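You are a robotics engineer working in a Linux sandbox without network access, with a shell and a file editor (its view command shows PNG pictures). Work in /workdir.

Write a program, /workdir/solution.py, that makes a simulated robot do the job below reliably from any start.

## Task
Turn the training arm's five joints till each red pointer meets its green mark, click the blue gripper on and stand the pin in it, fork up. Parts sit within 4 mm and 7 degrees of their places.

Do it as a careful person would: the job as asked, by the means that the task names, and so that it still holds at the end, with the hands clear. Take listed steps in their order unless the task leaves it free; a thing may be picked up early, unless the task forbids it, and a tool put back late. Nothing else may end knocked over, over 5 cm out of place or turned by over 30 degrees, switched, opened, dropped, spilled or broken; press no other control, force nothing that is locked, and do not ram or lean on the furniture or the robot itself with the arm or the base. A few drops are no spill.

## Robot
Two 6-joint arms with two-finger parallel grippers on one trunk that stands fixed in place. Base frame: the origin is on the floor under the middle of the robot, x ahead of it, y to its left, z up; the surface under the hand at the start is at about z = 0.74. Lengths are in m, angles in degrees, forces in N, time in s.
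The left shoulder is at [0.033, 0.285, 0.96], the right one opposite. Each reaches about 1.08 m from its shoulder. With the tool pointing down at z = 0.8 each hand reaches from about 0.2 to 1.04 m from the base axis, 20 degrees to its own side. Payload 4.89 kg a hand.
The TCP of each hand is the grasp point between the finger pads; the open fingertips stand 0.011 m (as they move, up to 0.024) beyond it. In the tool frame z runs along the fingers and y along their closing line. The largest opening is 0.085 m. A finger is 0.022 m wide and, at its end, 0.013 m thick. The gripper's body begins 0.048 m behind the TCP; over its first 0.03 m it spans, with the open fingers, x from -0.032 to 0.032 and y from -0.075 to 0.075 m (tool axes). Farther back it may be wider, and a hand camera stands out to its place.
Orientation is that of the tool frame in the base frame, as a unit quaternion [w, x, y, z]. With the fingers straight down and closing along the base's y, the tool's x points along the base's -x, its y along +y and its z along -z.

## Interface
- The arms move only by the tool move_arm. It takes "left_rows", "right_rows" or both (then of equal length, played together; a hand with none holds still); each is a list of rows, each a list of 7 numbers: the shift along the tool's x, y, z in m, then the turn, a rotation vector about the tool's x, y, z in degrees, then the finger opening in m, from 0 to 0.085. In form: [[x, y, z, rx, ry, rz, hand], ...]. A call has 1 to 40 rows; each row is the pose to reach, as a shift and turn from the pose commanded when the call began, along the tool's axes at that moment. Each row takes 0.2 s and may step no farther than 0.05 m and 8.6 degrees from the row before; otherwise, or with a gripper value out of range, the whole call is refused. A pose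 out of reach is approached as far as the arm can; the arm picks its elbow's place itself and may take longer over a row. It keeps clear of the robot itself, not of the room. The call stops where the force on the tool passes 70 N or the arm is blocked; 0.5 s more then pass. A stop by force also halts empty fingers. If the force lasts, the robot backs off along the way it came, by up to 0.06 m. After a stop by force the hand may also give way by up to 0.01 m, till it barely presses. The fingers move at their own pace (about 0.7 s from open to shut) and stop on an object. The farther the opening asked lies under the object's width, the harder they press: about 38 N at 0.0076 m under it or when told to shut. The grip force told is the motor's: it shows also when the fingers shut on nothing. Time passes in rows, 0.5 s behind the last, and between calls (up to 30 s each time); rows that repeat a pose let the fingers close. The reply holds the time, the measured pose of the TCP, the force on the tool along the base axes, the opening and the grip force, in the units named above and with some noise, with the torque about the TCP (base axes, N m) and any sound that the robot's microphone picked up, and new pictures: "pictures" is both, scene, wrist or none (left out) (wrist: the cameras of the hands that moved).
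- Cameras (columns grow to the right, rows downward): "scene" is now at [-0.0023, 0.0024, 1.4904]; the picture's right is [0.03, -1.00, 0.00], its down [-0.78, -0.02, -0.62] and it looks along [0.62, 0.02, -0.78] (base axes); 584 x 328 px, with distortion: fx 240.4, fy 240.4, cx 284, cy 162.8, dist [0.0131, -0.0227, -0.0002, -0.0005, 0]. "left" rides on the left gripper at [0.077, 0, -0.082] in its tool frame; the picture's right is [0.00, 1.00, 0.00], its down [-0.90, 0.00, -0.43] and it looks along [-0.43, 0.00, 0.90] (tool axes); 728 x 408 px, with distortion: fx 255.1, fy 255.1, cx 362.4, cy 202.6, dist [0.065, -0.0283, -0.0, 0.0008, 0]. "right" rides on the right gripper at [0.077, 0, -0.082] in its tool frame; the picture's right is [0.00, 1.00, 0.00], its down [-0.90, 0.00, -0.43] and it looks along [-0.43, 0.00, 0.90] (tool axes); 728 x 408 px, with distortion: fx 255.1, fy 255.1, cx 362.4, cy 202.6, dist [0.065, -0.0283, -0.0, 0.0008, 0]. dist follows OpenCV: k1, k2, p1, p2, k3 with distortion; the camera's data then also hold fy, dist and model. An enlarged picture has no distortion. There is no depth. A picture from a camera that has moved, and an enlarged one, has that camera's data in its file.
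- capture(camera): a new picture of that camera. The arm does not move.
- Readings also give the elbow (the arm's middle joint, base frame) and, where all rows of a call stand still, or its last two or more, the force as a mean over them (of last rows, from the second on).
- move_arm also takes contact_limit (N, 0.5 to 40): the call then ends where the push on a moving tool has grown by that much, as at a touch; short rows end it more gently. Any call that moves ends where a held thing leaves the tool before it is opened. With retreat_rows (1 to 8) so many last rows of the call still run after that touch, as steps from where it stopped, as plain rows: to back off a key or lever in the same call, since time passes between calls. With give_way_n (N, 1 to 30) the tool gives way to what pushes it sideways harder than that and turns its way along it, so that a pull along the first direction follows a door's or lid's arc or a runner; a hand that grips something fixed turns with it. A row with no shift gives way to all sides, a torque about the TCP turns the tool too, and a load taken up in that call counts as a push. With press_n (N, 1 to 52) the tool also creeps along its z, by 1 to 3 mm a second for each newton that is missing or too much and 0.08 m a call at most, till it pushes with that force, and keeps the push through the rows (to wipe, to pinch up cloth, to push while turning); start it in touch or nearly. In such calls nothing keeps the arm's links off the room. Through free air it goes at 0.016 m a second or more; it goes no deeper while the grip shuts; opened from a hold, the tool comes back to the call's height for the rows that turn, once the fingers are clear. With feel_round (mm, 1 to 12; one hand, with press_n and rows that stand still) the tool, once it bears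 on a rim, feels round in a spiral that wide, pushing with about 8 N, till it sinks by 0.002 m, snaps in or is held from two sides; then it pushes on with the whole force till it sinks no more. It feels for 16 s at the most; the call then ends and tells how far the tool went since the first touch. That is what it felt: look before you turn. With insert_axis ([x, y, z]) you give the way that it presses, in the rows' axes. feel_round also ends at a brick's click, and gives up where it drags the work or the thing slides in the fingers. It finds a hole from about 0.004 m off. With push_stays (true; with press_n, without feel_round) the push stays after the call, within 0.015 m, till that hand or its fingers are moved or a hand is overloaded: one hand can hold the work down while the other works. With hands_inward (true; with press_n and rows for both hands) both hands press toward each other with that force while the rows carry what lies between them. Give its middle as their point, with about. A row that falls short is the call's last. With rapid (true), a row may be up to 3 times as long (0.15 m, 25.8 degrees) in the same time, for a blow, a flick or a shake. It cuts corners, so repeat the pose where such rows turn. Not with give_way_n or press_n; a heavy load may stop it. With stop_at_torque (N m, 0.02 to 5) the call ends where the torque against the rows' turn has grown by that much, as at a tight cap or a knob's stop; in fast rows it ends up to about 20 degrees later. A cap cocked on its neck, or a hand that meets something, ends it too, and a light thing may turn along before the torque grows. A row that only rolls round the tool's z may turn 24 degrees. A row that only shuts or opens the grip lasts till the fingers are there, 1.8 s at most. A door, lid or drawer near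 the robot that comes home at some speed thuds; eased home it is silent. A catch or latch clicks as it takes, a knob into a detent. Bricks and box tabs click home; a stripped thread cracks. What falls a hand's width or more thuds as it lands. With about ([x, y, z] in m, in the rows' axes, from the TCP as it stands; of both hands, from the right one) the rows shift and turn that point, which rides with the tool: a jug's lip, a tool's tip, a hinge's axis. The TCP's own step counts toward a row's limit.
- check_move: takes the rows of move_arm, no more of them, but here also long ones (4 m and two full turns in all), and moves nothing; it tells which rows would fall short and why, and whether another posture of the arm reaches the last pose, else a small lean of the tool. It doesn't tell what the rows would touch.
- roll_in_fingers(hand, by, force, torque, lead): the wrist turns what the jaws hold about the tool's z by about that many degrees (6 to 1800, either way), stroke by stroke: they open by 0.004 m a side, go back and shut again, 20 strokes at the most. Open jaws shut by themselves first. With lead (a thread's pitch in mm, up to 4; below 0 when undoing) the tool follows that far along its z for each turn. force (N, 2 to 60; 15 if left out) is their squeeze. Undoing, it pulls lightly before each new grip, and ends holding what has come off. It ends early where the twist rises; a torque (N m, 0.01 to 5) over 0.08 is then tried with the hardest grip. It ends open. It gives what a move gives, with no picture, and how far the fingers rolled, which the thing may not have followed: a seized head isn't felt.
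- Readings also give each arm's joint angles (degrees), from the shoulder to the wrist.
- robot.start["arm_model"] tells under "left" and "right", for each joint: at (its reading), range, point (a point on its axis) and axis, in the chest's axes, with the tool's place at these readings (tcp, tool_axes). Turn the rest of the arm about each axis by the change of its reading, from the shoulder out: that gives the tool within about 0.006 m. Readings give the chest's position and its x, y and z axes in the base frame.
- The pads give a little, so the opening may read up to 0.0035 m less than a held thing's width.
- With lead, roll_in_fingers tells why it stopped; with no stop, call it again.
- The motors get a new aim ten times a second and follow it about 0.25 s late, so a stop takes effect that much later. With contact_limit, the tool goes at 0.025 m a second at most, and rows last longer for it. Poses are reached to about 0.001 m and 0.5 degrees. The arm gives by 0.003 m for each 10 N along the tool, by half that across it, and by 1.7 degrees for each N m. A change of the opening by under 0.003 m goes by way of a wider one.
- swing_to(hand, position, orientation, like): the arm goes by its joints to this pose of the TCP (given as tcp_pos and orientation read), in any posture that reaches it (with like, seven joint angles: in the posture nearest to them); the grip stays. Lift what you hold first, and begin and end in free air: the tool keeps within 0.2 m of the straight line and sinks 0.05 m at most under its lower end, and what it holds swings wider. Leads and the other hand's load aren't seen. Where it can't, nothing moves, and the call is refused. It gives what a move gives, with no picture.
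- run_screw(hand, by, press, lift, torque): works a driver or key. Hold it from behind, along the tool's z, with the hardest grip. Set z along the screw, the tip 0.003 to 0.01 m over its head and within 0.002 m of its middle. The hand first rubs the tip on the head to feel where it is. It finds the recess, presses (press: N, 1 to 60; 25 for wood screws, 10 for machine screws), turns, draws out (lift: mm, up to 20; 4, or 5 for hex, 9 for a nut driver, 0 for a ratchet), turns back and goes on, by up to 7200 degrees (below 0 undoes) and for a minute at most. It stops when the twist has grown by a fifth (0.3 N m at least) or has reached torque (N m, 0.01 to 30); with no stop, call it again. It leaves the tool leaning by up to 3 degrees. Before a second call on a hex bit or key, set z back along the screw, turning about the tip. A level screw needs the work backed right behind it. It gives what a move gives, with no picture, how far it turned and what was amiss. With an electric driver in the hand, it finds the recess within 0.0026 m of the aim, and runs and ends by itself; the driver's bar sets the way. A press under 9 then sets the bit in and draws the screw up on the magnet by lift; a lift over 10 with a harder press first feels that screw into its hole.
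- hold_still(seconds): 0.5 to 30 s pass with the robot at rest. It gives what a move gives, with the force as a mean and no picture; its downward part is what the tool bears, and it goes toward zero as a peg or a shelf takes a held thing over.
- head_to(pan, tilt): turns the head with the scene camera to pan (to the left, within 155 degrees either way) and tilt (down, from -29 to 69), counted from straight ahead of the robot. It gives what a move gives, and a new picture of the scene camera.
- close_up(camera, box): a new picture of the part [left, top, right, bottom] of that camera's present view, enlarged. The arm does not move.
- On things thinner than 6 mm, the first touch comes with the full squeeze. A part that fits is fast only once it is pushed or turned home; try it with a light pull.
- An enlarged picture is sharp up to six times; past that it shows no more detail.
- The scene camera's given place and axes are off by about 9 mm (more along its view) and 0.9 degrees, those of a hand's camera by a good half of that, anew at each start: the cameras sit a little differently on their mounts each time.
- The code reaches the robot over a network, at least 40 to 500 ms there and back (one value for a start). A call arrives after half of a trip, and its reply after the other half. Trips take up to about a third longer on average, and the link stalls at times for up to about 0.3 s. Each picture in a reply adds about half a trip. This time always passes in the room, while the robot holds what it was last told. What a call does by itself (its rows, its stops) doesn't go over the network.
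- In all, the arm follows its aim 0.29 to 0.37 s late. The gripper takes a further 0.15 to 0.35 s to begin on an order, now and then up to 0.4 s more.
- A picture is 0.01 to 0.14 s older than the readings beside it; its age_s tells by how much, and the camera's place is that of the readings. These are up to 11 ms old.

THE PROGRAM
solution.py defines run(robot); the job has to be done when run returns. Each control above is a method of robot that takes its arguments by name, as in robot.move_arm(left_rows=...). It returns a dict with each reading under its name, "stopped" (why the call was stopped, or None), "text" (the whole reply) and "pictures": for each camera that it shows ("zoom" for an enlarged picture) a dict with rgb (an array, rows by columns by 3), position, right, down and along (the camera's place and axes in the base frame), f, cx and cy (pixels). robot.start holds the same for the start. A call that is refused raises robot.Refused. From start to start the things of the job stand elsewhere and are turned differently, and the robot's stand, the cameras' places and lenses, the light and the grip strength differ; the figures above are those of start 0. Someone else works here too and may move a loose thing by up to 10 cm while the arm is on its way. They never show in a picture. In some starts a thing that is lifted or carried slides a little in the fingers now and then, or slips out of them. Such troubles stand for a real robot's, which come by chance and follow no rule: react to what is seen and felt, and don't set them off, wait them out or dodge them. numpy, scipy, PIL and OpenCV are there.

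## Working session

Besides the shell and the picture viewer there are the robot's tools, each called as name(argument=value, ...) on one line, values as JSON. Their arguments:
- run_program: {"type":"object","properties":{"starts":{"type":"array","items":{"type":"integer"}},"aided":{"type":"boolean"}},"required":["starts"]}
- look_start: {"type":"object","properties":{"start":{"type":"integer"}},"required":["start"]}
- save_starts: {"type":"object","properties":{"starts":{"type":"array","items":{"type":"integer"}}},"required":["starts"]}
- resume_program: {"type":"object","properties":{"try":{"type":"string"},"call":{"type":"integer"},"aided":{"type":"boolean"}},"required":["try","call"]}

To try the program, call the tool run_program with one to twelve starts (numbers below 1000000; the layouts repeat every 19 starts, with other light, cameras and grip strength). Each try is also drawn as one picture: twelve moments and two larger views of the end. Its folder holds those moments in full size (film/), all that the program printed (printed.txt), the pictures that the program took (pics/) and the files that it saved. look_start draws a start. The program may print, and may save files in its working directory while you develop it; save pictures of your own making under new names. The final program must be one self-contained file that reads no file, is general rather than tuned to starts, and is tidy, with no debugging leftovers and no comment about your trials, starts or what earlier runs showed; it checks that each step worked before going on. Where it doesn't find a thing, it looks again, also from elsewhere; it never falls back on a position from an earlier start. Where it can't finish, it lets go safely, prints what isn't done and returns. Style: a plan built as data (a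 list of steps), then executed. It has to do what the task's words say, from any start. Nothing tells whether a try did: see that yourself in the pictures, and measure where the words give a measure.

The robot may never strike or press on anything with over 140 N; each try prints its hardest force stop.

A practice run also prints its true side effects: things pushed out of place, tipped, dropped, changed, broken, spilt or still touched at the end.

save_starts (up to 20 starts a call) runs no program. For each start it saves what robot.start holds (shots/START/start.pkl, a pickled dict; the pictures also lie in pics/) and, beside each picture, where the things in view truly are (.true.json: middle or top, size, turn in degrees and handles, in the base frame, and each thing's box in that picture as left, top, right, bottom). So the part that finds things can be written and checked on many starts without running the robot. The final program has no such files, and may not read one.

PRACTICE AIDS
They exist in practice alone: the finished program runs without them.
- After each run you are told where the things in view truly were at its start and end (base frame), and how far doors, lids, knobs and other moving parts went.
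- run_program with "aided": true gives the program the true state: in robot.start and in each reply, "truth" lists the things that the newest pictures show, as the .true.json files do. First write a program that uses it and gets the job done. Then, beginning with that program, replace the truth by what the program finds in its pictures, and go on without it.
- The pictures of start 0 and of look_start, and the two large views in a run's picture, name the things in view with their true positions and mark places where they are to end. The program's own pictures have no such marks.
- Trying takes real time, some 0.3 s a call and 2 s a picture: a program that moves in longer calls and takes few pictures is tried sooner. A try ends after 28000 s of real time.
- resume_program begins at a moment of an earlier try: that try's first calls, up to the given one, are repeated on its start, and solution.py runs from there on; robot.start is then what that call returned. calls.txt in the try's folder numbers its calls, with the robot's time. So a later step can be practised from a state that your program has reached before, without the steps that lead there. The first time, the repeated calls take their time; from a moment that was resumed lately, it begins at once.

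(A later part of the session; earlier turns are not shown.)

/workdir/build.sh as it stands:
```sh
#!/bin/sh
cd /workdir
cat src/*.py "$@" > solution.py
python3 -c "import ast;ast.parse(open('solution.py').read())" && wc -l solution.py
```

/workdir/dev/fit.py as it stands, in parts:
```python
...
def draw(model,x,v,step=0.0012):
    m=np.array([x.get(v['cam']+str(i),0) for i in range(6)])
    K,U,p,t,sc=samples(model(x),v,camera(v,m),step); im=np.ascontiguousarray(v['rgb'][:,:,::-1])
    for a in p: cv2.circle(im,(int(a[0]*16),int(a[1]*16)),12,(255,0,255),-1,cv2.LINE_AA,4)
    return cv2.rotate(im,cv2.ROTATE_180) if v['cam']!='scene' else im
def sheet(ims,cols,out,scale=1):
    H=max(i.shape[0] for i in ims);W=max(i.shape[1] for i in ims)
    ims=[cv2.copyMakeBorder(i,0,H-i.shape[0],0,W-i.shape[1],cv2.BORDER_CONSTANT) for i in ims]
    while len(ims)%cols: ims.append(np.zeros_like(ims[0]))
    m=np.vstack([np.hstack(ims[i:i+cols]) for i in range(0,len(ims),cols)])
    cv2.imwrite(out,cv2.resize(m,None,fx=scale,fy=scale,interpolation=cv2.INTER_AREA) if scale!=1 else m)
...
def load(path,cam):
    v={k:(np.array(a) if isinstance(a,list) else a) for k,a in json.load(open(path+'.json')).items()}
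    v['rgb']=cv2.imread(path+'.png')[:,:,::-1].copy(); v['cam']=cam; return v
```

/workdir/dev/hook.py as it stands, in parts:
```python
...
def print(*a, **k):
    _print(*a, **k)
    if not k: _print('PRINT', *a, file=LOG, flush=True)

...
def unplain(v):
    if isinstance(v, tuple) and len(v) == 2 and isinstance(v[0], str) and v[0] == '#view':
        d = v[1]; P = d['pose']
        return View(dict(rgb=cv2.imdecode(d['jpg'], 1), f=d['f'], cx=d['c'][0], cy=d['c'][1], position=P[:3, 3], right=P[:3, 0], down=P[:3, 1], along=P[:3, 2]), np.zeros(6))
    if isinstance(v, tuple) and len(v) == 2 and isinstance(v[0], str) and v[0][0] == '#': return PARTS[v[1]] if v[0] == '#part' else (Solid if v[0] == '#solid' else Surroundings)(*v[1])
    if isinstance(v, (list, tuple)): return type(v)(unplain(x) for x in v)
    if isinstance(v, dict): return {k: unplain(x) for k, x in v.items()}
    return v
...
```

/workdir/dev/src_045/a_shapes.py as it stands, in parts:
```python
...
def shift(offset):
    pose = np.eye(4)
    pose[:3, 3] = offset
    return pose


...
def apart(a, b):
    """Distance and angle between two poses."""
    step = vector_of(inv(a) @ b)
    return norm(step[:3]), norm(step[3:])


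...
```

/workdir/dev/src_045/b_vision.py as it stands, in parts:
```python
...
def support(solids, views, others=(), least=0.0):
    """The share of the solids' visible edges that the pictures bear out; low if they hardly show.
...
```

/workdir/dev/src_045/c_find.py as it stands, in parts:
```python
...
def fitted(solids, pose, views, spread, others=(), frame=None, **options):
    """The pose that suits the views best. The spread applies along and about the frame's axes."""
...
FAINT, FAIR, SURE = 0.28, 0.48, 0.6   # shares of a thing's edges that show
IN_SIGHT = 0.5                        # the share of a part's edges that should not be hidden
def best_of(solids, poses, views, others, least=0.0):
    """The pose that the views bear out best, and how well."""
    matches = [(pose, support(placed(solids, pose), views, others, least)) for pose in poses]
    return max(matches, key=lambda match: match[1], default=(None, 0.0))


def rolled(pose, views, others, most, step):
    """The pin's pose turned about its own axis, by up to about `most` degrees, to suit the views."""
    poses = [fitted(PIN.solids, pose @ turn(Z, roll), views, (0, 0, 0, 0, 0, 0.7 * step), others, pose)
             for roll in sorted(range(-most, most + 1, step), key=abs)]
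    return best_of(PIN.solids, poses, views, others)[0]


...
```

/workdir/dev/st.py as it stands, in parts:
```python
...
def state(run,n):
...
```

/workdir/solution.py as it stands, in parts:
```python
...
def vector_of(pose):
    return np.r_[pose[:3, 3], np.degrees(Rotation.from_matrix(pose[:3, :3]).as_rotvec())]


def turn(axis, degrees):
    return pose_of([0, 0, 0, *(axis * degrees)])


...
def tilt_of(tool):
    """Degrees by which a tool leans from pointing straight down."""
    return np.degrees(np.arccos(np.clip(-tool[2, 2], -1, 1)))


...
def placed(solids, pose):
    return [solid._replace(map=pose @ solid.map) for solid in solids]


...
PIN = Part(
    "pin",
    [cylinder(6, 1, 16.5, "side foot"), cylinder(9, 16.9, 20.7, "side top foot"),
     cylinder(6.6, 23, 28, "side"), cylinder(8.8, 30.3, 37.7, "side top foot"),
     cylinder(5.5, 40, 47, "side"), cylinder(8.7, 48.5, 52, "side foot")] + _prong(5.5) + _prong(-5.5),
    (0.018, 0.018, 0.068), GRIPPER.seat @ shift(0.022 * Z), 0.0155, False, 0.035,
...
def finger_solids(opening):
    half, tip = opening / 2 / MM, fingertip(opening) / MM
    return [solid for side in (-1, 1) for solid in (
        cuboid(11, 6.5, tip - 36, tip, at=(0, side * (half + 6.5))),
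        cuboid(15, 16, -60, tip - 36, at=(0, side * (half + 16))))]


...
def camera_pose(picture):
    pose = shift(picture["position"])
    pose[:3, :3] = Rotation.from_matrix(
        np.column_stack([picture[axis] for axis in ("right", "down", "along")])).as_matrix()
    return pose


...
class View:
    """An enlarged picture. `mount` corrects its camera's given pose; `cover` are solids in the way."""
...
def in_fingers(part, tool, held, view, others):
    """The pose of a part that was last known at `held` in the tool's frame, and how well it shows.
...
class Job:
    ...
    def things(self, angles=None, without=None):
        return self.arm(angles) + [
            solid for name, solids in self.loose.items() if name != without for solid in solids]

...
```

```bash
cd /workdir && cat src/d_hand.py; sed -n '/^class Part/,/^def part_grasps/p;/^PIN\b/,+32p' src/a_shapes.py | head -150; cat dev/lib.py
```

```text
# ---------------------------------------------------------------- the robot

class Camera:
    """One of the robot's cameras, with the correction of its mount found so far."""

    def __init__(self, robot, name):
        self.robot, self.name = robot, name
        self.lens = robot.start["pictures"][name]
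        self.mount = np.zeros(6)
        self.base = None   # the training arm's base plate as this camera places it, once calibrated

    def enlarged(self, given, points, margin, cover=()):
        """A View of the points and a margin in metres round them, from the camera's given pose."""
        local = moved(inv(given @ pose_of(self.mount)), np.reshape(points, (-1, 3)))
        depth = np.maximum(local[:, 2:], 0.03)
        focal, size = self.lens["f"], np.array(self.lens["rgb"].shape[1::-1])
        pixels = local[:, :2] / depth * focal + (self.lens["cx"], self.lens["cy"])
        low, high = (pixels - margin * focal / depth).min(0), (pixels + margin * focal / depth).max(0)
        extent = size * np.clip(((high - low) / size).max(), 1 / 6, 1)
        corner = np.clip((low + high - extent) / 2, 0, size - extent)
        reply = self.robot.close_up(camera=self.name, box=[int(v) for v in np.r_[corner, corner + extent]])
        return View(reply["pictures"]["zoom"], self.mount, cover)


class Head(Camera):
    def __init__(self, robot):
        super().__init__(robot, "scene")
        self.given = camera_pose(self.lens)

    def face(self, pan, tilt):
        self.given = camera_pose(self.robot.head_to(pan=pan, tilt=tilt)["pictures"]["scene"])

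    def view(self, points, margin):
        return self.enlarged(self.given, points, margin)


class Hand(Camera):
    """An arm with its gripper and camera."""

    WIDE = 0.085
    EMPTY = 0.008
    REAL_JOINTS = [0, 1, 3, 4, 5, 6]
    EASY = np.array([(-120, -80, 14, 15, 25, -168), (120, 100, 155, 235, 155, 168)])
    LINK_RADIUS = 0.06
    GIVE = np.array([0.00015, 0.00015, 0.0003])

    def __init__(self, robot, name):
        super().__init__(robot, name)
        model = robot.start["arm_model"][name]
        chest = shift(robot.start["chest position"])
        chest[:3, :3] = np.transpose(robot.start["chest axes"])
        self.rest, self.range, self.points, self.axes = (
            np.array(model[key], float)[self.REAL_JOINTS] for key in ("at", "range", "point", "axis"))
        self.points, self.axes = moved(chest, self.points), self.axes @ chest[:3, :3].T
        self.tool = shift(model["tcp"])
        self.tool[:3, :3] = Rotation.from_matrix(np.transpose(model["tool_axes"])).as_matrix()
        self.tool = chest @ self.tool
        self.sounds = []
        self.note(robot.start)
        self.aim, self.opening = self.pose, self.WIDE
        self.eye = inv(self.pose) @ camera_pose(self.lens)
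        self.home = shift((0.36, np.sign(self.points[0, 1]) * 0.55, 1.17)) @ DOWN
        self.load = None      # (part, its pose in the tool's frame)
        self.dead_ends = []   # tool poses to which no way was found since the last grip

    def note(self, reply):
        w, x, y, z = reply[self.name + "_orientation"]
        self.pose = shift(reply[self.name + "_tcp_pos"])
        self.pose[:3, :3] = Rotation.from_quat([x, y, z, w]).as_matrix()
        self.joints = np.array(reply[self.name + "_joint angles"], float)[self.REAL_JOINTS]
        self.force = np.array(reply[self.name + "_contact_force"], float)
        self.width = reply[self.name + "_width"]
        self.rested, self.barred = False, []
        for text in reply["text"].splitlines():
            if text.startswith("heard:"):
                self.sounds += text[6:].replace(",", " ").split()

    # kinematics

    def forward(self, joints):
        """The tool's pose, and a point on each joint's axis with that axis."""
        pose, points, axes = np.eye(4), [], []
        for point, axis, angle in zip(self.points, self.axes, joints - self.rest):
            points.append(pose[:3, :3] @ point + pose[:3, 3])
            axes.append(pose[:3, :3] @ axis)
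            about = turn(axis, angle)
            about[:3, 3] = point - about[:3, :3] @ point
            pose = pose @ about
        return pose @ self.tool, np.array(points), np.array(axes)

    def solve(self, goal, near=None):
        """Joint angles that reach the goal, or None."""
        joints = (self.rest if near is None else near).copy()
        for _ in range(25):
            tool, points, axes = self.forward(joints)
            miss = np.r_[goal[:3, 3] - tool[:3, 3], 0.3 * cv2.Rodrigues(goal[:3, :3] @ tool[:3, :3].T)[0].ravel()]
            if norm(miss) < 1e-4:
                return joints
            slopes = np.vstack([np.cross(axes, tool[:3, 3] - points).T, 0.3 * axes.T])
            step = np.degrees(np.linalg.solve(slopes.T @ slopes + 1e-4 * np.eye(6), slopes.T @ miss))
            joints = joints + step * min(1, 25 / np.abs(step).max())
            joints[5] = (joints[5] + 180) % 360 - 180
            joints[:5] = np.clip(joints[:5], *self.range[:5].T)
        return None

    def is_easy(self, joints):
        return joints is not None and (joints > self.EASY[0]).all() and (joints < self.EASY[1]).all()

    def room(self, joints, solids, obstacles, floor, spare=0.0):
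        """The least gap from the obstacles or the floor to these solids on the tool, or to the rest of
        the hand and arm grown by spare."""
        tool, points, axes = self.forward(joints)
        local = moved(inv(tool), obstacles)
        local = np.vstack([local[(np.abs(local + 0.07 * Z) < (0.15, 0.13, 0.18)).all(1)], (1, 1, 1)])
        gaps = []
        for index, solid in enumerate(HAND_BODY + solids):
            half, upward = norm(solid.map[:3, :3], axis=0), (tool @ solid.map)[2]
            offsets = np.abs((local - solid.map[:3, 3]) @ (solid.map[:3, :3] / half)) - half
            gap = min(np.sqrt((np.maximum(offsets, 0) ** 2).sum(1).min()), upward[3] - np.abs(upward[:3]).sum() - floor)
            gaps.append(gap - spare * (index < len(HAND_BODY)))
        corner = points[4] + (points[5] - points[4]) @ axes[4] * axes[4]
        bends = [*points[2:5], corner, corner + 0.04 * tool[:3, 2]]
        for a, b in zip(bends, bends[1:]):
            a = a + 0.02 * (a - b) / norm(a - b)
            share = np.clip((obstacles - a) @ (b - a) / ((b - a) @ (b - a)), 0, 1)
            gap = min(norm(obstacles - a - share[:, None] * (b - a), axis=1).min(), a[2] - floor, b[2] - floor)
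            gaps.append(gap - self.LINK_RADIUS - spare)
        return min(*gaps, 0.04)

    def has_room(self, joints, least, *among):
        return self.is_easy(joints) and self.room(joints, *among) > least

    def span(self, start, end):
        """How long the even way between two sets of joint angles is, with a degree counted as 5 mm."""
        tools = [self.forward(joints)[0] for joints in np.linspace(start, end, 5)]
        return 4 * (np.array([apart(a, b) for a, b in zip(tools, tools[1:])]) * (1, 0.005)).max() + 1e-6

    def detours(self, pose, joints):
        """Joint angles of places to pass through near a pose: drawn back, raised or moved aside."""
        poses = [shift(up * Z) @ backed(pose, back) for back, up in (
            (0.04, 0), (0.08, 0), (0.15, 0), (0, 0.06), (0, 0.13), (0, 0.21), (0.1, 0.2))]
        poses += [shift(side * axis + up * Z) @ pose
                  for axis, side, up in product((X, Y), (-0.07, 0.07), (0.01, 0.18))]
        found = [self.solve(via, joints) for via in poses]
        return [via for via in found if via is not None] + [joints - (0, lift, 0, 0, 0, 0) for lift in (5, 12, 22)]

    def first_missed(self, stops):
        """The index of the first of these joint angles that the robot would not get to, one after the other,
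        clear of its own body; None if it would get to all."""
        way = [(index, self.forward(joints)[0]) for index, (a, b) in enumerate(zip([self.joints, *stops], stops))
               for joints in np.linspace(a, b, 2 + int(self.span(a, b) / 0.12))[1:]][:40]
        try:
            reply = self.robot.check_move(**{self.name + "_rows": self.rows(pose for _, pose in way)})
        except self.robot.Refused:
            return 0
        short = re.search(r"fall short\D*(\d+)", reply["text"])
        return way[min(int(short[1]), len(way)) - 1][0] if short else None

    def may_reach(self, stops):
        """Whether it would get to all, without asking again about much the same posture until the arm has moved."""
        if any(np.abs(stops[-1] - joints).max() < 4 for joints in self.barred):
            return False
        if self.first_missed(stops) is None:
            return True
        self.barred.append(stops[-1])
        return False

    # motion

    def rows(self, poses):
        """The poses as rows from the present aim, with a turn counted on past half a circle."""
        rows, last = [], np.zeros(3)
        for pose in poses:
            offset, rotation = np.split(vector_of(inv(self.aim) @ pose), 2)
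            other_way = rotation * (1 - 360 / (norm(rotation) + 1e-9))
            last = other_way if norm(other_way - last) < norm(rotation - last) and norm(rotation) > 20 else rotation
            rows.append([*map(float, (*offset, *last, self.opening))])
        return rows

    def follow(self, poses, **options):
        """Play the poses; False if the move was stopped or fell short."""
        self.sounds = []
        for first in range(0, len(poses), 40):
            some = poses[first:first + 40]
            reply = self.robot.move_arm(**{self.name + "_rows": self.rows(some)}, **options)
            self.note(reply)
            if reply["stopped"] or apart(self.pose, some[-1])[0] > 0.012:
                self.aim = self.pose
                return False
            self.aim = some[-1]
        return True

    def glide(self, goal, step=0.015, **options):
        """Go straight to the goal, keeping the offset by which the arm now follows its aim."""
        return self.follow(line(self.aim, self.aim @ inv(self.pose) @ goal, step), **options)

    def nudge(self, goal, ahead=np.eye(4)):
        """Make up for most of the way from the measured pose to the goal, plus a step ahead; then rest."""
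        aim = ahead @ self.aim @ pose_of(0.6 * vector_of(inv(self.pose) @ goal))
        self.follow(line(self.aim, aim, 0.005, 2) + [aim] * 3)

    def settle(self, goal, within=0.0005):
        """Bring the measured pose onto a goal in free air."""
        if apart(self.pose, goal)[0] > 0.003:
            self.glide(goal, 0.005)
        for _ in range(4):
            distance, angle = apart(self.pose, goal)
            if distance < within and angle < 0.4:
                break
            self.nudge(goal)

    def relax(self, free_force):
        """Give way until the hand no longer pushes on what it grips."""
        for _ in range(3):
            push = (self.force - free_force) @ self.pose[:3, :3]
            if norm(push) < 2:
                break
            self.follow([self.aim @ shift(np.clip(push * self.GIVE, -0.003, 0.003))] * 4)

    def set_fingers(self, opening):
        opening = float(np.clip(opening, 0, self.WIDE))
        if opening != self.opening:
            self.opening = opening
            self.follow([self.aim])

    def pause(self, seconds=0.5):
        self.note(self.robot.hold_still(seconds=seconds))
        self.rested = True

    def blindness(self, hold):
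        """By how many degrees the camera looks too nearly along the axis of a thing held like this."""
        sight = moved(hold, self.eye[:3, 3]) - hold[:3, 3]
        return max(0.0, 40 - np.degrees(np.arccos(abs(sight[2]) / norm(sight))))

    def carrying(self, pose):
        """The tool's pose that has its load at the given pose."""
        return pose @ inv(self.load[1])

    def load_at(self, tool):
        """Where the middle of the load is with the tool at that pose."""
        return self.load[0].middle(tool @ self.load[1])

    def outline(self):
        """The solids that ride on the tool."""
        return finger_solids(self.width) + (placed(self.load[0].solids, self.load[1]) if self.load else [])

    # looking

    def viewpoint(self, target, distance, bearing, slant):
        """The tool's pose that has the target in the camera's picture, clear of the fingers,
        seen along a bearing and slant degrees off plumb."""
        sight = self.eye @ turn(X, 13)
        tool = turn(Z, bearing) @ turn(Y, np.degrees(np.arccos(sight[2, 2])) - slant) @ DOWN
        eye = tool @ sight
        return shift(target - distance * eye[:3, 2] - eye[:3, 3]) @ tool

    def view(self, points, margin):
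        if not self.rested:
            self.pause()
        return self.enlarged(self.pose @ self.eye, points, margin, placed(finger_solids(self.width), self.pose))


class Part:
    name: str
    solids: list
    size: tuple        # of the box round it, which stands on its origin
    seat: np.ndarray   # its place on the flange
    depth: float       # how far it sinks into that
    clicks: bool
    strays: float      # about how far it rolls or tumbles from even a low fall
    grip: Grip
    rests: list        # the ways it can lie on a table, the usual one first

    @property
    def slack(self):
        """How far it can slide down in the fingers and still be held."""
        return self.size[2] / 2

    def middle(self, pose):
        return moved(pose, self.size[2] / 2 * Z)


GRIPPER = Part(
    "blue gripper",
    [cuboid(20.9, 12.4, 0, 21.8, "outline", bevel=1.3), cuboid(12.25, 10.3, 21.8, 37.3, "side top"),
     cuboid(3.3, 5.8, 21.8, 27.6, "side top", (15.5, 0)),
     cuboid(3.3, 5.8, 21.8, 27.6, "side top", (-15.5, 0)), cylinder(7.8, 37.3, 37.32, "top")],
    (0.0418, 0.0248, 0.0373), shift(0.058 * Z) @ turn(Z, 90), 0.009, True, 0.01,
    Grip((0.042, 0.025), 0.005, range(-180, 180, 15), (0.014, 0.008, 0.002)),
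    [np.eye(4), pose_of([0, 0.015, 0.0122, 90, 0, 0]), pose_of([-0.015, 0, 0.0207, 0, 90, 0]),
     pose_of([0, 0, 0.0373, 180, 0, 0])])
PIN = Part(
PIN = Part(
    "pin",
    "pin",
    [cylinder(6, 1, 16.5, "side foot"), cylinder(9, 16.9, 20.7, "side top foot"),
    [cylinder(6, 1, 16.5, "side foot"), cylinder(9, 16.9, 20.7, "side top foot"),
     cylinder(6.6, 23, 28, "side"), cylinder(8.8, 30.3, 37.7, "side top foot"),
     cylinder(6.6, 23, 28, "side"), cylinder(8.8, 30.3, 37.7, "side top foot"),
     cylinder(5.5, 40, 47, "side"), cylinder(8.7, 48.5, 52, "side foot")] + _prong(5.5) + _prong(-5.5),
     cylinder(5.5, 40, 47, "side"), cylinder(8.7, 48.5, 52, "side foot")] + _prong(5.5) + _prong(-5.5),
    (0.018, 0.018, 0.068), GRIPPER.seat @ shift(0.022 * Z), 0.0155, False, 0.035,
    (0.018, 0.018, 0.068), GRIPPER.seat @ shift(0.022 * Z), 0.0155, False, 0.035,
    Grip((0.018, 0.018), 0.028, range(-90, 91, 15), (0.014, 0.006, 0.003, 0.001)),
    Grip((0.018, 0.018), 0.028, range(-90, 91, 15), (0.014, 0.006, 0.003, 0.001)),
    [np.eye(4), pose_of([-0.034, 0, 0.009, 0, 90, 0]) @ turn(Z, 90)])
    [np.eye(4), pose_of([-0.034, 0, 0.009, 0, 90, 0]) @ turn(Z, 90)])


# Where the training arm is gripped: a link, a frame on that, and the grip in that frame.
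# Where the training arm is gripped: a link, a frame on that, and the grip in that frame.
Handle = namedtuple("Handle", "link frame grip")
Handle = namedtuple("Handle", "link frame grip")
FOREARM_GRIP = Grip((0.024, 0), 0.052, np.r_[-120:-59:7.5, 60:121:7.5], (0.014, 0.009))
FOREARM_GRIP = Grip((0.024, 0), 0.052, np.r_[-120:-59:7.5, 60:121:7.5], (0.014, 0.009))
FOREARM = [Handle(3, np.eye(4), FOREARM_GRIP),
FOREARM = [Handle(3, np.eye(4), FOREARM_GRIP),
           Handle(3, shift(0.01 * Z) @ turn(Z, 40), FOREARM_GRIP),
           Handle(3, shift(0.01 * Z) @ turn(Z, 40), FOREARM_GRIP),
           Handle(4, turn(Y, 90), Grip((0, 0.034), -0.01, range(-75, 76, 15), (0.012,)))]
           Handle(4, turn(Y, 90), Grip((0, 0.034), -0.01, range(-75, 76, 15), (0.012,)))]
FLANGE = [Handle(5, np.eye(4), Grip((0.021, 0.034), 0.042, range(-90, 91, 15), (0.014,)))]
FLANGE = [Handle(5, np.eye(4), Grip((0.021, 0.034), 0.042, range(-90, 91, 15), (0.014,)))]
CAPPED_FLANGE = [Handle(5, GRIPPER.seat, GRIPPER.grip)]
CAPPED_FLANGE = [Handle(5, GRIPPER.seat, GRIPPER.grip)]
STROKES = (65, 65, 65, 65, 100)   # the most that each joint is turned with one grip
STROKES = (65, 65, 65, 65, 100)   # the most that each joint is turned with one grip


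HOLES = (0, -30, 30)
HOLES = (0, -30, 30)
HOLE_FLOOR = 0.004
HOLE_FLOOR = 0.004
BLOCK = [cuboid(49.9, 30, 0, 18, "side top")] + [
BLOCK = [cuboid(49.9, 30, 0, 18, "side top")] + [
    cylinder(6.5, 18, 18.02, "top", (x, 0)) for x in HOLES[1:]]
    cylinder(6.5, 18, 18.02, "top", (x, 0)) for x in HOLES[1:]]




def fingertip(opening):
def fingertip(opening):
    """How far the fingertips stand beyond the TCP."""
    """How far the fingertips stand beyond the TCP."""
    return 0.011 + 0.013 * np.sqrt(max(0.0, 1 - (opening / 0.085) ** 2))
    return 0.011 + 0.013 * np.sqrt(max(0.0, 1 - (opening / 0.085) ** 2))




def finger_solids(opening):
def finger_solids(opening):
    half, tip = opening / 2 / MM, fingertip(opening) / MM
    half, tip = opening / 2 / MM, fingertip(opening) / MM
    return [solid for side in (-1, 1) for solid in (
    return [solid for side in (-1, 1) for solid in (
        cuboid(11, 6.5, tip - 36, tip, at=(0, side * (half + 6.5))),
        cuboid(15, 16, -60, tip - 36, at=(0, side * (half + 16))))]


# The gripper's body, its stem, the hand camera and the plug opposite.
HAND_BODY = [cuboid(32, 75, -90, -48), cuboid(42, 42, -200, -80), cuboid(36, 22, -125, -70, at=(72, 0)),
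             cuboid(16, 20, -122, -80, at=(-52, 0))]
LEAFLET_LEAN = 0.36   # how far a leaflet leans back for each metre of its height
BENCH = [(0.2, 0.45, 0.74), (0.2, -0.5, 0.74), (1.05, 0, 0.74), (0.9, 0, 1.0)]
TRUNK = [cuboid(90, 150, 800, 1550)]


Grasp = namedtuple("Grasp", "tool width doubt")


def grasps(grip, twist=0.0):
    """Tool poses in the frame of the gripped thing; narrow and deep ones are least in doubt."""
    for yaw, lean, bite in product((0, 90, 180, 270), grip.leans, grip.bites):
        width = grip.widths[1 - yaw // 90 % 2]
        if width:
            height = grip.pinch + np.abs(turn(Y, lean)[2, [2, 0]]) @ (bite, 0.011)
            tool = shift(height * Z) @ turn(Z, yaw + twist) @ turn(Y, lean) @ DOWN
            yield Grasp(backed(tool, fingertip(width) - bite), width, 400 * width - 3000 * bite)


def is_lying(pose):
    return abs(pose[2, 2]) < 0.5


def roll_of(pose):
    """By how many degrees a lying thing has rolled from having one of its sides up."""
    return (np.degrees(np.arctan2(pose[2, 1], pose[2, 0])) + 45) % 90 - 45 if is_lying(pose) else 0.0


def is_upright(pose):
    return pose[2, 2] > 0.99


def footprint(part, pose):
    """A frame under the middle of the part as it lies, in the part's own frame, and the part's size along it."""
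    middle = shift(part.size[2] / 2 * Z) @ turn(Z, roll_of(pose))
    upward = (pose @ middle)[2, :3]
    order = np.roll(range(3), 2 - np.abs(upward).argmax())
    axes, size = np.eye(4), np.array(part.size)[order]
    axes[:3, :3] = np.eye(3)[:, order] * np.sign(upward[order[2]]) ** np.array([1, 0, 1])
    return middle @ axes @ shift(-size[2] / 2 * Z), size


def ways_to_rest(part, pose):
    """How the part can be set down: upright, on its side, or the way it lies at that pose."""
    return part.rests[:2] + [inv(footprint(part, pose)[0])]


def part_grasps(part, pose):
import glob,json,pickle,sys
exec(''.join(open(f).read() for f in sorted(glob.glob('/workdir/src/*.py'))))
def load(path):
    p=json.load(open(path.replace('.png','.json'))); p['rgb']=cv2.imread(path)[...,::-1].copy(); return p
def asview(rgb,f,c,given,mount=np.zeros(6)):
    return View(dict(rgb=rgb,f=f,cx=c[0]+.5,cy=c[1]+.5,position=given[:3,3],right=given[:3,0],down=given[:3,1],along=given[:3,2]),mount)
def draw(view,solids,step=0.002,col=(0,255,255),im=None,k=1,all_edges=False):
    if im is None: im=cv2.resize(view.rgb[...,::-1],None,fx=k,fy=k,interpolation=cv2.INTER_CUBIC)
    if all_edges: solids=[s._replace(edges=['side','top','foot']) for s in solids]
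    e=view.edges(solids,step)
    for p in e.pixel: cv2.circle(im,tuple(int(round(v*16)) for v in (p+.5)*k-.5),10,col,-1,cv2.LINE_AA,4)
    return im
def sheet(out,ims,cols,scale=1.0):
    H=max(i.shape[0] for i in ims);W=max(i.shape[1] for i in ims)
    ims=[cv2.copyMakeBorder(i,0,H-i.shape[0],0,W-i.shape[1],cv2.BORDER_CONSTANT) for i in ims]
    while len(ims)%cols: ims.append(np.zeros_like(ims[0]))
    m=np.vstack([np.hstack(ims[i:i+cols]) for i in range(0,len(ims),cols)])
    if scale!=1: m=cv2.resize(m,None,fx=scale,fy=scale,interpolation=cv2.INTER_AREA)
    cv2.imwrite(out,m)
def truth(start):
    out={}
    for c in('left','right','scene'):
        for k in json.load(open(f'/workdir/shots/{start%19}/pics/000_{c}.true.json'))['things']: out[k['name']]=k
    return out
class Fake:
    class Refused(Exception): pass
    def __init__(s,n): s.start=pickle.load(open(f'/workdir/shots/{n%19}/start.pkl','rb'))
BASES={0:(.655,-.01),9:(.655,-.01),1:(.555,-.06),13:(.555,-.06),16:(.555,-.06),2:(.605,-.11),3:(.555,-.11),12:(.555,-.11),18:(.555,-.11),4:(.805,-.16),8:(.805,-.16),5:(.455,-.11),6:(.455,-.11),7:(.505,-.06),11:(.505,-.06),17:(.505,-.06),10:(.505,-.11),14:(.605,-.01),15:(.555,-.16)}
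def fakejob(n):
    j=Job(Fake(n)); j.base=shift((*BASES[n],0.7393)); t=truth(n)
    L=t.get('leaflet') or truth(4)['leaflet']
    P=shift((*L['centre'][:2],0.74))@turn(Z,L['yaw']+90)
    x,y=BASES[n]; j.around=Surroundings(moved(P,[(-0.097,y,z) for y in np.arange(-.21,.21,.008) for z in np.arange(0,.3,.015)]),np.array(list(product(np.arange(x-.264,x+.42,.04),y-0.4-np.arange(.02,.3,.04),[0.81]))),x-0.264,y-0.4)
    return j,t
np.set_printoptions(precision=3,suppress=True,linewidth=200)
```

```bash
cd /workdir && cp solution.py dev/solution_045_clean.py && ./build.sh dev/hook.py && for r in 042_start136 042_start137 042_start138 042_start139; do echo == $r; awk '/stand the pin/{f=1} f' runs/$r/log.txt | grep -E "^   at|sight|near seat" | tail -7; done
```

```text
2047 solution.py
== 042_start136
   at [-0.2 -0.6  1.9] F [-0.1  0.  -0.8]
   at [ 0.2 -0.6  1.6] F [-0.4 -0.1 -0.6]
   at [ 0.2 -0.6  1.6] F [-0.1 -1.1 -0.4]
   at [-0.1 -0.6  0.3] F [ 0.1  0.  -0.4]
   at [-0.2 -0.7  0.3] F [ 1.9  1.3 -0.2]
near seat pin [-0.33  0.13  0.2  -0.04  0.08 -0.84]
near seat pin [-0.33  0.13  0.2  -0.04  0.08 -0.84]
== 042_start137
   at [ 0.5 -1.7  5.5] F [-0.2 -0.4 -0.9]
   at [ 0.2 -0.9  4.6] F [ 2.3 -1.  -0.2]
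   at [ 0.4 -1.3  3.2] F [ 0.2  0.  -0.7]
   at [ 0.6 -1.1  1.2] F [ 2.8 -1.2  0.1]
   at [-0.3 -0.9  0.1] F [ 2.4  0.2 -0.8]
near seat pin [ 0.13  0.17  0.29  0.61  0.26 -4.15]
near seat pin [ 0.13  0.17  0.29  0.61  0.26 -4.15]
== 042_start138
   at [-0.1 -0.4  1.5] F [ 0.   0.  -1.1]
   at [0.2 0.2 1. ] F [ 0.2  0.5 -1.7]
   at [0.1 0.2 0.8] F [ 0.9 -0.3 -0.9]
   at [0.2 0.2 0.8] F [ 0.7  0.2 -0.7]
   at [ 0.1  0.1 -0.3] F [ 0.7 -0.5 -0.6]
near seat pin [-0.01 -0.16 -0.03  0.07 -0.06  0.45]
near seat pin [-0.01 -0.16 -0.03  0.07 -0.06  0.45]
== 042_start139
   at [0.2 0.  2.9] F [ 0.2  0.2 -0.4]
   at [0.2 0.1 1.7] F [ 0.   0.3 -0.8]
   at [ 0.3 -0.3  1.5] F [ 0.7  1.  -0.8]
   at [-0.6 -0.3  1.2] F [ 0.1  0.4 -0.4]
   at [-0.8 -0.1  0.1] F [-0.2  1.1  0.3]
near seat pin [ 0.18 -0.32  0.61 -0.15 -0.15  1.82]
near seat pin [ 0.18 -0.32  0.61 -0.15 -0.15  1.82]
```

run_program(starts=[169], aided=true)

```text
start 169: the program ran to its end; ended at 682 s after 457 calls; force stops 0; side effects: none; picture: runs/046_start169/film.png
truly, at the start (base frame, m): sample clevis pin middle [0.572, 0.236, 0.778], turned -47.0 degrees; blue gripper middle [0.433, -0.283, 0.759], turned -52.0 degrees; training arm wrist middle [0.54, 0.146, 0.875], turned to 120.0 degrees (shut 120.0, open 0.0); training arm forearm middle [0.527, 0.078, 0.908], turned to -60.0 degrees (shut -60.0, open 0.0); training arm flange middle [0.567, 0.171, 0.854], turned to 90.0 degrees (shut 90.0, open 0.0); leaflet middle [0.643, -0.291, 0.873], turned -106.0 degrees; training arm upper link middle [0.497, -0.009, 0.888], turned to 60.0 degrees (shut 60.0, open 0.0); black pin block middle [0.572, 0.236, 0.749], turned -71.0 degrees; training arm turret middle [0.504, -0.059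, 0.807], turned to -45.0 degrees (shut -45.0, open 0.0)
truly, at the end (base frame, m): sample clevis pin middle [0.385, -0.015, 0.991], turned 90.0 degrees; blue gripper middle [0.385, -0.016, 0.954], turned -90.0 degrees; gold cover disc middle [0.375, 0.65, 0.744], turned -90.0 degrees
truly, parts that move: training arm wrist turns from 120 (shut) to 0 (open) degrees: 120 at the start, -0.2 to 120.2 on the way, -0.2 at the end; training arm forearm turns from -60 (shut) to 0 (open) degrees: -60 at the start, -60 to 1.2 on the way, 1.2 at the end; training arm flange turns from 90 (shut) to 0 (open) degrees: 90 at the start, 0 to 90 on the way, -0 at the end; training arm upper link turns from 60 (shut) to 0 (open) degrees: 60 at the start, -0.5 to 60.1 on the way, 0 at the end; training arm turret turns from -45 (shut) to 0 (open) degrees: -45 at the start, -45.2 to 1 on the way, 0 at the end
While trying to stand the pin in the gripper: the pin slid in the fingers.
While trying to stand the pin in the gripper: the pin did not go home.
While trying to bring back joints that gave way: the pin slipped out of the fingers.
Done: the pointers are on their marks, the gripper is on and the pin stands in it.
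```

```bash
cd /workdir && awk '/stand the pin/{f=1} f' runs/046_start169/log.txt | cut -c1-170 | grep -v "^match" | awk '/^   at/{n++; if(n%3) next} {print}' | head -90
```

```text
== 19 stand the pin in the gripper t 381.6 cpu 19 call 260
FOUND pin [573.3 235.8 776.8] axis [0. 0. 1.] true [0.572, 0.236, 0.778] t 387.5
again [572.9 235.5 776.8] axis [0. 0. 1.]
grip right tilt 0 w 0.018 0.0176 F [-0.6 -1.2 -0.5] [ 43.  58.  55. 113.  90.   0.]
route right 24 rows 12 high; top 0.32, to edge 0.14, length 0.46
sight held [ -0.36  -1.95 -11.98  -7.31   0.2    2.36] support 0.60 w 0.0168 27
PRINT While trying to stand the pin in the gripper: the pin slid in the fingers.
   RECOVER 0
== 20 stand the pin in the gripper t 434.6 cpu 24 call 291
sight held [-0.5   0.45 -0.05  0.    0.   -2.39] support 0.57 w 0.0168 28
      seat [-0.27 -0.08  0.01]
sight held [-0.11 -0.   -0.08 -0.   -0.01  0.9 ] support 0.56 w 0.0168 29
      seat [-0.12 -0.08  0.01]
sight held [ 0.13 -0.24 -0.04 -0.   -0.02  0.58] support 0.63 w 0.0168 30
      seat [-0.2   0.26  0.01]
   at [-0.2 -0.2 16.8] F [ 0.3  0.1 -0.5]
   at [ 0.1 -0.2 14.5] F [ 1.3 -1.4 -0.5]
   at [ 0.7  0.4 11.1] F [-0.6  0.1 -0.1]
   at [0.5 0.4 9.5] F [-3.3  0.6 -0.1]
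   at [0.6 0.5 9. ] F [ 2.  -0.4 -0.8]
   at [0.8 1.2 8.3] F [ 0.8 -0.2  2. ]
   at [1.  1.3 8.1] F [-0.3  0.1 -0.8]
PRINT While trying to stand the pin in the gripper: the pin did not go home.
   RECOVER 1
== 21 read the joints t 489.1 cpu 30 call 325
route right 8 rows 8 high; top 0.31, to edge 0.13, length 0.05
near seat blue gripper [-0.12 -0.04  0.25  0.81  0.19  0.38]
near seat blue gripper [-0.12 -0.04  0.25  0.81  0.19  0.38]
angles [-0.28  0.03  0.97  0.11  0.17] offset 2.6 support [0.72 0.76 0.76 0.9  0.87 0.77] 1 31 32
== 22 bring back joints that gave way t 493.5 cpu 31 call 331
route right 18 rows 11 high; top 0.32, to edge 0.16, length 0.39
   STOPPED stopped in row 37 (right hand): the held thing left the tool; the commanded pose is now the measured one [-0.5 -0.1  0.5]
   SHORT right 39 [ 411.34  139.74  846.41   -2.18 -172.67   -0.19] [ 447.1   104.4   851.7    -2.07 -172.53   -0.35] [ 39.8  32.7  90.8 118.   85.   41. ] t: 503.4 | lef
PRINT While trying to bring back joints that gave way: the pin slipped out of the fingers.
   RECOVER 0
== 23 read the joints t 508.0 cpu 32 call 337
near seat blue gripper [0.   0.09 0.16 0.66 0.2  0.34]
near seat blue gripper [0.   0.09 0.16 0.66 0.2  0.34]
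angles [-0.23  0.03  0.9   0.15  0.06] offset 2.4 support [0.75 0.79 0.76 0.91 0.8  0.83] 1 33 34
== 24 stand the pin in the gripper t 514.4 cpu 33 call 344
changes [[0.38, 0.11], [0.18, -0.48], [0.23, -0.49], [0.53, -0.03]]
FOUND pin [395.4 113.  747.8] axis [-0.93  0.38  0.  ] true [0.396, 0.113, 0.749] t 543.0
calibrated left [504.64 -60.25 739.55   0.     0.     0.2 ] [-0.31  0.03  0.91  0.14  0.03] [ -2.01  -1.57 -10.07  -0.24  -0.38  -0.18]
again [395.1 113.  748.8] axis [-0.93  0.37 -0.02]
grip left tilt 16 w 0.018 0.017 F [ 0.7  0.5 -0.9] [ 26.  22. 143. 181.  91.   4.]
route left 33 rows 29 high; top 0.32, to edge 0.14, length 0.37
   at [ 1.4  0.3 58.1] F [ 0.8  0.4 -0.8]
sight held [-0.47 -0.12  0.5   0.07  0.01  2.26] support 0.78 w 0.0167 43
      seat [0.16 0.52 0.02]
sight held [-0.18  0.02  0.11  0.14 -0.02  0.78] support 0.81 w 0.0167 44
      seat [0.18 0.78 0.02]
sight held [-0.12  0.16  0.03  0.13 -0.01 -0.77] support 0.82 w 0.0167 45
      seat [0.17 0.77 0.02]
   at [-0.4  0.3 17.7] F [ 0.9  0.1 -0.8]
   at [ 0.6  0.  14.7] F [-0.3  0.2 -0.4]
   at [ 0.8  0.  12. ] F [-0.5 -0.1 -2. ]
   at [0.6 0.2 8.8] F [-0.2  0.7 -0.2]
   at [ 0.2 -0.8  5.5] F [ 0.8  0.2 -0.5]
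   at [0.9 0.  3.2] F [-1.   0.5 -0.7]
   at [ 1.3 -0.9  1. ] F [0.5 1.2 1.3]
== 25 read the joints t 666.0 cpu 52 call 448
near seat pin [-0.14  0.13 -0.14 -0.12  0.01 -1.94]
near seat pin [-0.14  0.13 -0.14 -0.12  0.01 -1.94]
angles [-0.05 -0.01  1.22 -0.19 -0.01] offset 2.4 support [0.94 0.8  0.75 0.91 0.85 0.84] 1 46 47
== 26 take the hands clear t 674.9 cpu 53 call 455
PRINT Done: the pointers are on their marks, the gripper is on and the pin stands in it.
```

```bash
cd /workdir && cp dev/solution_045_clean.py solution.py && export OMP_NUM_THREADS=1 && ls runs/*/held_*.pkl | wc -l && cat > dev/t169.py <<'EOF'
exec(open('/workdir/dev/st.py').read())
j=state('046_start169',20); h=j.hands[0]
def case(n):
    p=load(f'/workdir/runs/045_start169/pics/{n}_zoom.png')
    tool=camera_pose(p)@inv(h.eye)
    return View(p,h.mount,placed(finger_solids(0.0168),tool)),tool
def v6(p):
    v=vector_of(p); return np.r_[v[:3]*1000,v[3:]]
hold=pickle.load(open('/workdir/runs/046_start169/held_027.pkl','rb'))['held']
if __name__=='__main__':
    print('first hold',v6(hold))
    ims=[]
    for start,names in ((hold,(323,328,331)),(hold,(402,409,412,418,426,429))):
      for yaw in (0,90):
        held=start@turn(Z,yaw)
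        for n in names:
            view,tool=case(n)
            pose,share=in_fingers(PIN,tool,held,view,j.things())
            new=inv(tool)@pose
            print(yaw,n,v6(inv(held)@new),'%.2f'%share,'tool tilt %.0f'%tilt_of(tool)); held=new
            if n in (323,331,402,409): ims.append(draw(view,placed(PIN.solids,pose),0.001))
    sheet('/workdir/dev/t169.png',ims,3,0.7)
EOF
python dev/t169.py
```

```text
395
first hold [   0.       0.      51.705 -127.279 -127.279    0.   ]
0 323 [-0.528 -0.451 -0.178  1.008  0.163 -1.866] 0.84 tool tilt 0
0 328 [-0.053  0.014 -0.007  0.002 -0.001 -1.438] 0.83 tool tilt 1
0 331 [-0.037  0.     0.004 -0.002  0.065 -0.975] 0.83 tool tilt 1
90 323 [-0.686  0.562  0.126  0.037 -0.009 22.469] 0.69 tool tilt 0
90 328 [ 0.007  0.013  0.028 -0.042  0.008  0.297] 0.63 tool tilt 1
90 331 [ 0.02   0.009  0.02  -0.012 -0.001 13.455] 0.65 tool tilt 1
0 402 [  0.027 -21.555  -6.444 -32.193   0.581   2.068] 0.64 tool tilt 1
0 409 [-0.18   0.253  0.077 -0.003  0.009  1.238] 0.67 tool tilt 33
0 412 [-0.083  0.04   0.001 -0.006  0.011  0.82 ] 0.60 tool tilt 33
0 418 [ 0.041 -0.046 -0.032 -0.008  0.013  0.267] 0.69 tool tilt 34
0 426 [ 0.205 -0.108 -0.025 -0.007 -0.01  -3.325] 0.69 tool tilt 33
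0 429 [-0.331  2.865 -2.319  0.199 -0.01  20.342] 0.77 tool tilt 33
90 402 [-27.758   0.092   4.031 -27.147  27.467 -86.311] 0.45 tool tilt 1
90 409 [ 0.192 18.753  2.197 16.549  0.014 -0.877] 0.66 tool tilt 33
90 412 [ 0.057  0.047  0.014  0.001 -0.005 -0.95 ] 0.63 tool tilt 33
90 418 [-0.027 -0.026  0.006  0.001  0.024 -1.017] 0.65 tool tilt 34
90 426 [-0.04  -0.052 -0.003  0.     0.028 -1.049] 0.66 tool tilt 33
90 429 [-0.007  0.041  0.007  0.001  0.007  0.474] 0.65 tool tilt 33
```

View /workdir/dev/t169.png

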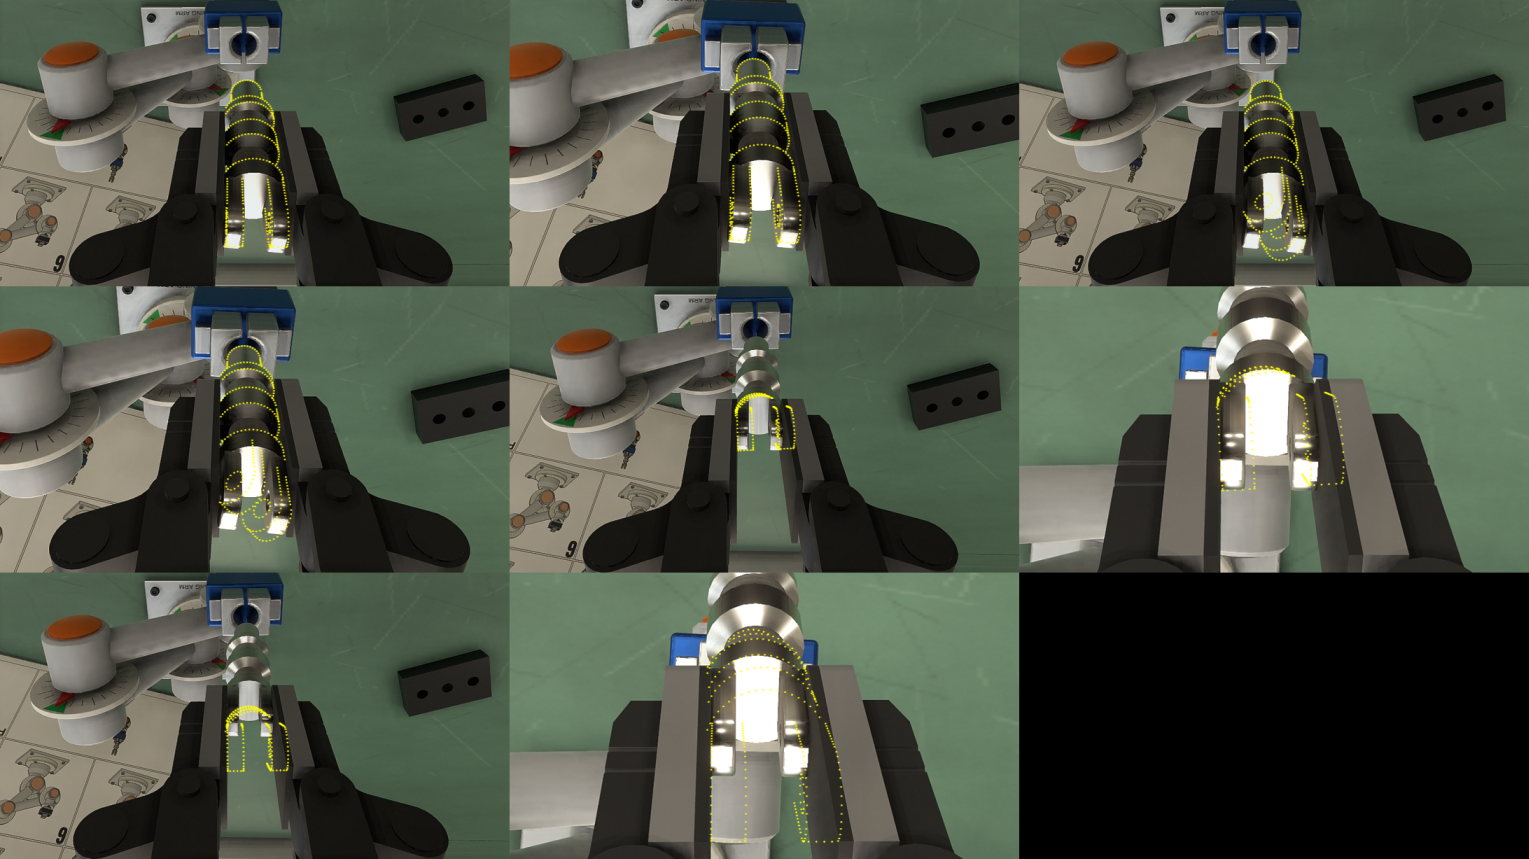

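```bash
cd /workdir && export OMP_NUM_THREADS=1 && nproc && cat > dev/tslid.py <<'EOF'
exec(open('/workdir/dev/t169.py').read().split("if __name__")[0])
import time
from multiprocessing import Pool
old=in_fingers
def new(part, tool, held, view, others):
    def refit(pose, spread=(0.0007, 0.0004, 0.0004, 0.3, 0.1, 0.3), **options):
        return fitted(part.solids, pose, [view], spread, others, tool, **options)

    def snug(poses, roll):
        pose = best_of(part.solids, poses, [view], others, IN_SIGHT)[0]
        pose = refit(rolled(pose, [view], others, roll, 10)) if part is PIN else pose
        return best_of(part.solids, [pose], [view], others, IN_SIGHT)

    pose, share = snug([refit(tool @ held)], 20)
    for enough, drops, tip, span, roll in ((0.76, (0,), 12, 0.006, 20), (0.72, np.arange(0, part.slack, 0.008), 12, 0.006, 20), (SURE, np.arange(0, part.slack, 0.012), 42, 0.016, 90)):
        if share < enough:
            slid, better = snug([refit(tool @ shift(-drop * tool[2, :3] * (1, 0, 1)) @ turn(Y, angle) @ held, (0.002, 0.0004, 0.004, 0.5, 4, 0.5), spans=(span,))
                                 for drop in drops for angle in range(-tip, tip + 1, 6)], roll)
            if better > share + 0.08:
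                pose, share = slid, better
    change = vector_of(inv(tool @ held) @ pose)[5]
    return (pose @ turn(Z, -0.65 * change) if part is PIN and abs(change) < 10 else pose), share
def get(f):
    if isinstance(f,int):
        view,tool=case(f); return PIN,tool,hold,view,j.things()
    d=unplain(pickle.load(open(f,'rb'))); v=d['view']; v.cover=placed(finger_solids(d['width']),d['tool'])
    return d['part'],d['tool'],d['held'],v,d['others']
def one(f):
    a=get(f); t=time.process_time(); p0,s0=old(*a); t1=time.process_time()
    p1,s1=(p0,s0) if s0>0.8 and apart(a[1]@a[2],p0)[0]<0.002 else new(*a)
    return f,a[0].name,p0,s0,p1,s1,t1-t,time.process_time()-t1
if __name__=='__main__':
    files=[402]+sorted(glob.glob('/workdir/runs/*/held_*.pkl'))
    with Pool(4) as P: R=P.map(one,files,4)
    pickle.dump(R,open('/workdir/dev/tslid.pkl','wb'))
    for part in ('pin','blue gripper'):
        print(part,np.percentile([r[3] for r in R if r[1]==part],[2,10,25,50,90]), 'cpu max',max(r[6] for r in R),max(r[7] for r in R))
    for f,name,p0,s0,p1,s1,*_ in R:
        if apart(p0,p1)[0]>0.0007 or apart(p0,p1)[1]>1 or s1<0.62:
            a=get(f); e=inv(a[1]@a[2]); print(str(f)[-26:],name[:3],v6(e@p0).round(1),'%.2f'%s0,'->',v6(e@p1).round(1),'%.2f'%s1)
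EOF
time timeout 500 python dev/tslid.py
```

```text
1
pin [0.619 0.753 0.787 0.812 0.85 ] cpu max 2.6859025510000003 4.784131877
blue gripper [0.763 0.819 0.854 0.875 0.915] cpu max 2.6859025510000003 4.784131877
402 pin [  0.  -21.6  -6.4 -32.2   0.6   2.1] 0.64 -> [  0.2  -1.6 -33.3   1.2  -0.3   1.2] 0.75
s/029_start14/held_105.pkl pin [  1.7 -14.   24.2 -45.1  -5.2   0.2] 0.24 -> [  1.7 -14.   24.2 -45.1  -5.2   0.2] 0.24
/034_start100/held_018.pkl blu [ -0.5  -1.4 -15.8  -0.4   0.   -0. ] 0.81 -> [ -0.6  -0.9 -16.1   1.1   0.1   0. ] 0.84
/046_start169/held_027.pkl pin [ -0.4  -2.  -12.   -7.3   0.2   2.4] 0.56 -> [ -0.4  -0.4 -16.5  -1.8  -0.1   0.7] 0.71
/046_start169/held_028.pkl pin [-0.5  0.5 -0.1  0.   0.  -2.4] 0.56 -> [-0.3  1.6 -4.3  4.1 -0.2  0.1] 0.72
/046_start169/held_029.pkl pin [-0.1 -0.  -0.1 -0.  -0.   0.9] 0.56 -> [ 0.2  1.5 -3.4  4.1 -0.3 -0.6] 0.73
/046_start169/held_030.pkl pin [ 0.1 -0.2 -0.  -0.  -0.   0.6] 0.66 -> [ -0.4 -20.2 -10.2 -14.8   0.2   0.2] 0.76
real	1m22.348s
user	2m34.817s
sys	0m1.123s
```

```bash
cd /workdir && export OMP_NUM_THREADS=1 && cat > dev/tslid2.py <<'EOF'
exec(open('/workdir/dev/tslid.py').read().split("if __name__")[0].replace("split(\"if","split(\"i"+"f")) if False else None
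exec(open('/workdir/dev/t169.py').read().split("if __name__")[0])
R=pickle.load(open('/workdir/dev/tslid.pkl','rb'))
def get(f):
    if isinstance(f,int):
        view,tool=case(f); return PIN,tool,hold,view,j.things()
    d=unplain(pickle.load(open(f,'rb'))); v=d['view']; v.cover=placed(finger_solids(d['width']),d['tool'])
    return d['part'],d['tool'],d['held'],v,d['others']
ims=[]
for f,name,p0,s0,p1,s1,*_ in R:
    if f==402 or any(k in str(f) for k in ('169/held_027','169/held_030','14/held_105')):
        part,tool,held,v,o=get(f)
        for p in (p0,p1):
            print(str(f)[-20:],[round(support(placed(part.solids,p),[v],o,l),2) for l in (0,0.5,0.7,1)])
            ims.append(draw(v,placed(part.solids,p),0.001)[:,150:580])
sheet('/workdir/dev/t169.png',ims,4,0.9)
S=[]
for f,name,p0,s0,p1,s1,*_ in R[1::4]:
    part,tool,held,v,o=get(f); S.append((name=='pin',support(placed(part.solids,p1),[v],o,1)/max(1e-9,support(placed(part.solids,p1),[v],o,0))))
S=np.array(S)
for k in (0,1): print(k,np.percentile(S[S[:,0]==k,1],[0,5,25,50,75,100]))
EOF
sed -i 1d dev/tslid2.py; python dev/tslid2.py
```

```text
402 [np.float64(0.57), np.float64(0.57), np.float64(0.46), np.float64(0.32)]
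402 [np.float64(0.77), np.float64(0.77), np.float64(0.77), np.float64(0.56)]
start14/held_105.pkl [np.float64(0.31), np.float64(0.24), np.float64(0.17), np.float64(0.12)]
start14/held_105.pkl [np.float64(0.31), np.float64(0.24), np.float64(0.17), np.float64(0.12)]
tart169/held_027.pkl [np.float64(0.59), np.float64(0.59), np.float64(0.56), np.float64(0.4)]
tart169/held_027.pkl [np.float64(0.71), np.float64(0.71), np.float64(0.69), np.float64(0.49)]
tart169/held_030.pkl [np.float64(0.63), np.float64(0.63), np.float64(0.58), np.float64(0.41)]
tart169/held_030.pkl [np.float64(0.75), np.float64(0.75), np.float64(0.54), np.float64(0.39)]
0 [0.634 0.72  0.743 0.757 0.784 0.832]
1 [0.682 0.697 0.728 0.746 0.77  0.954]
```

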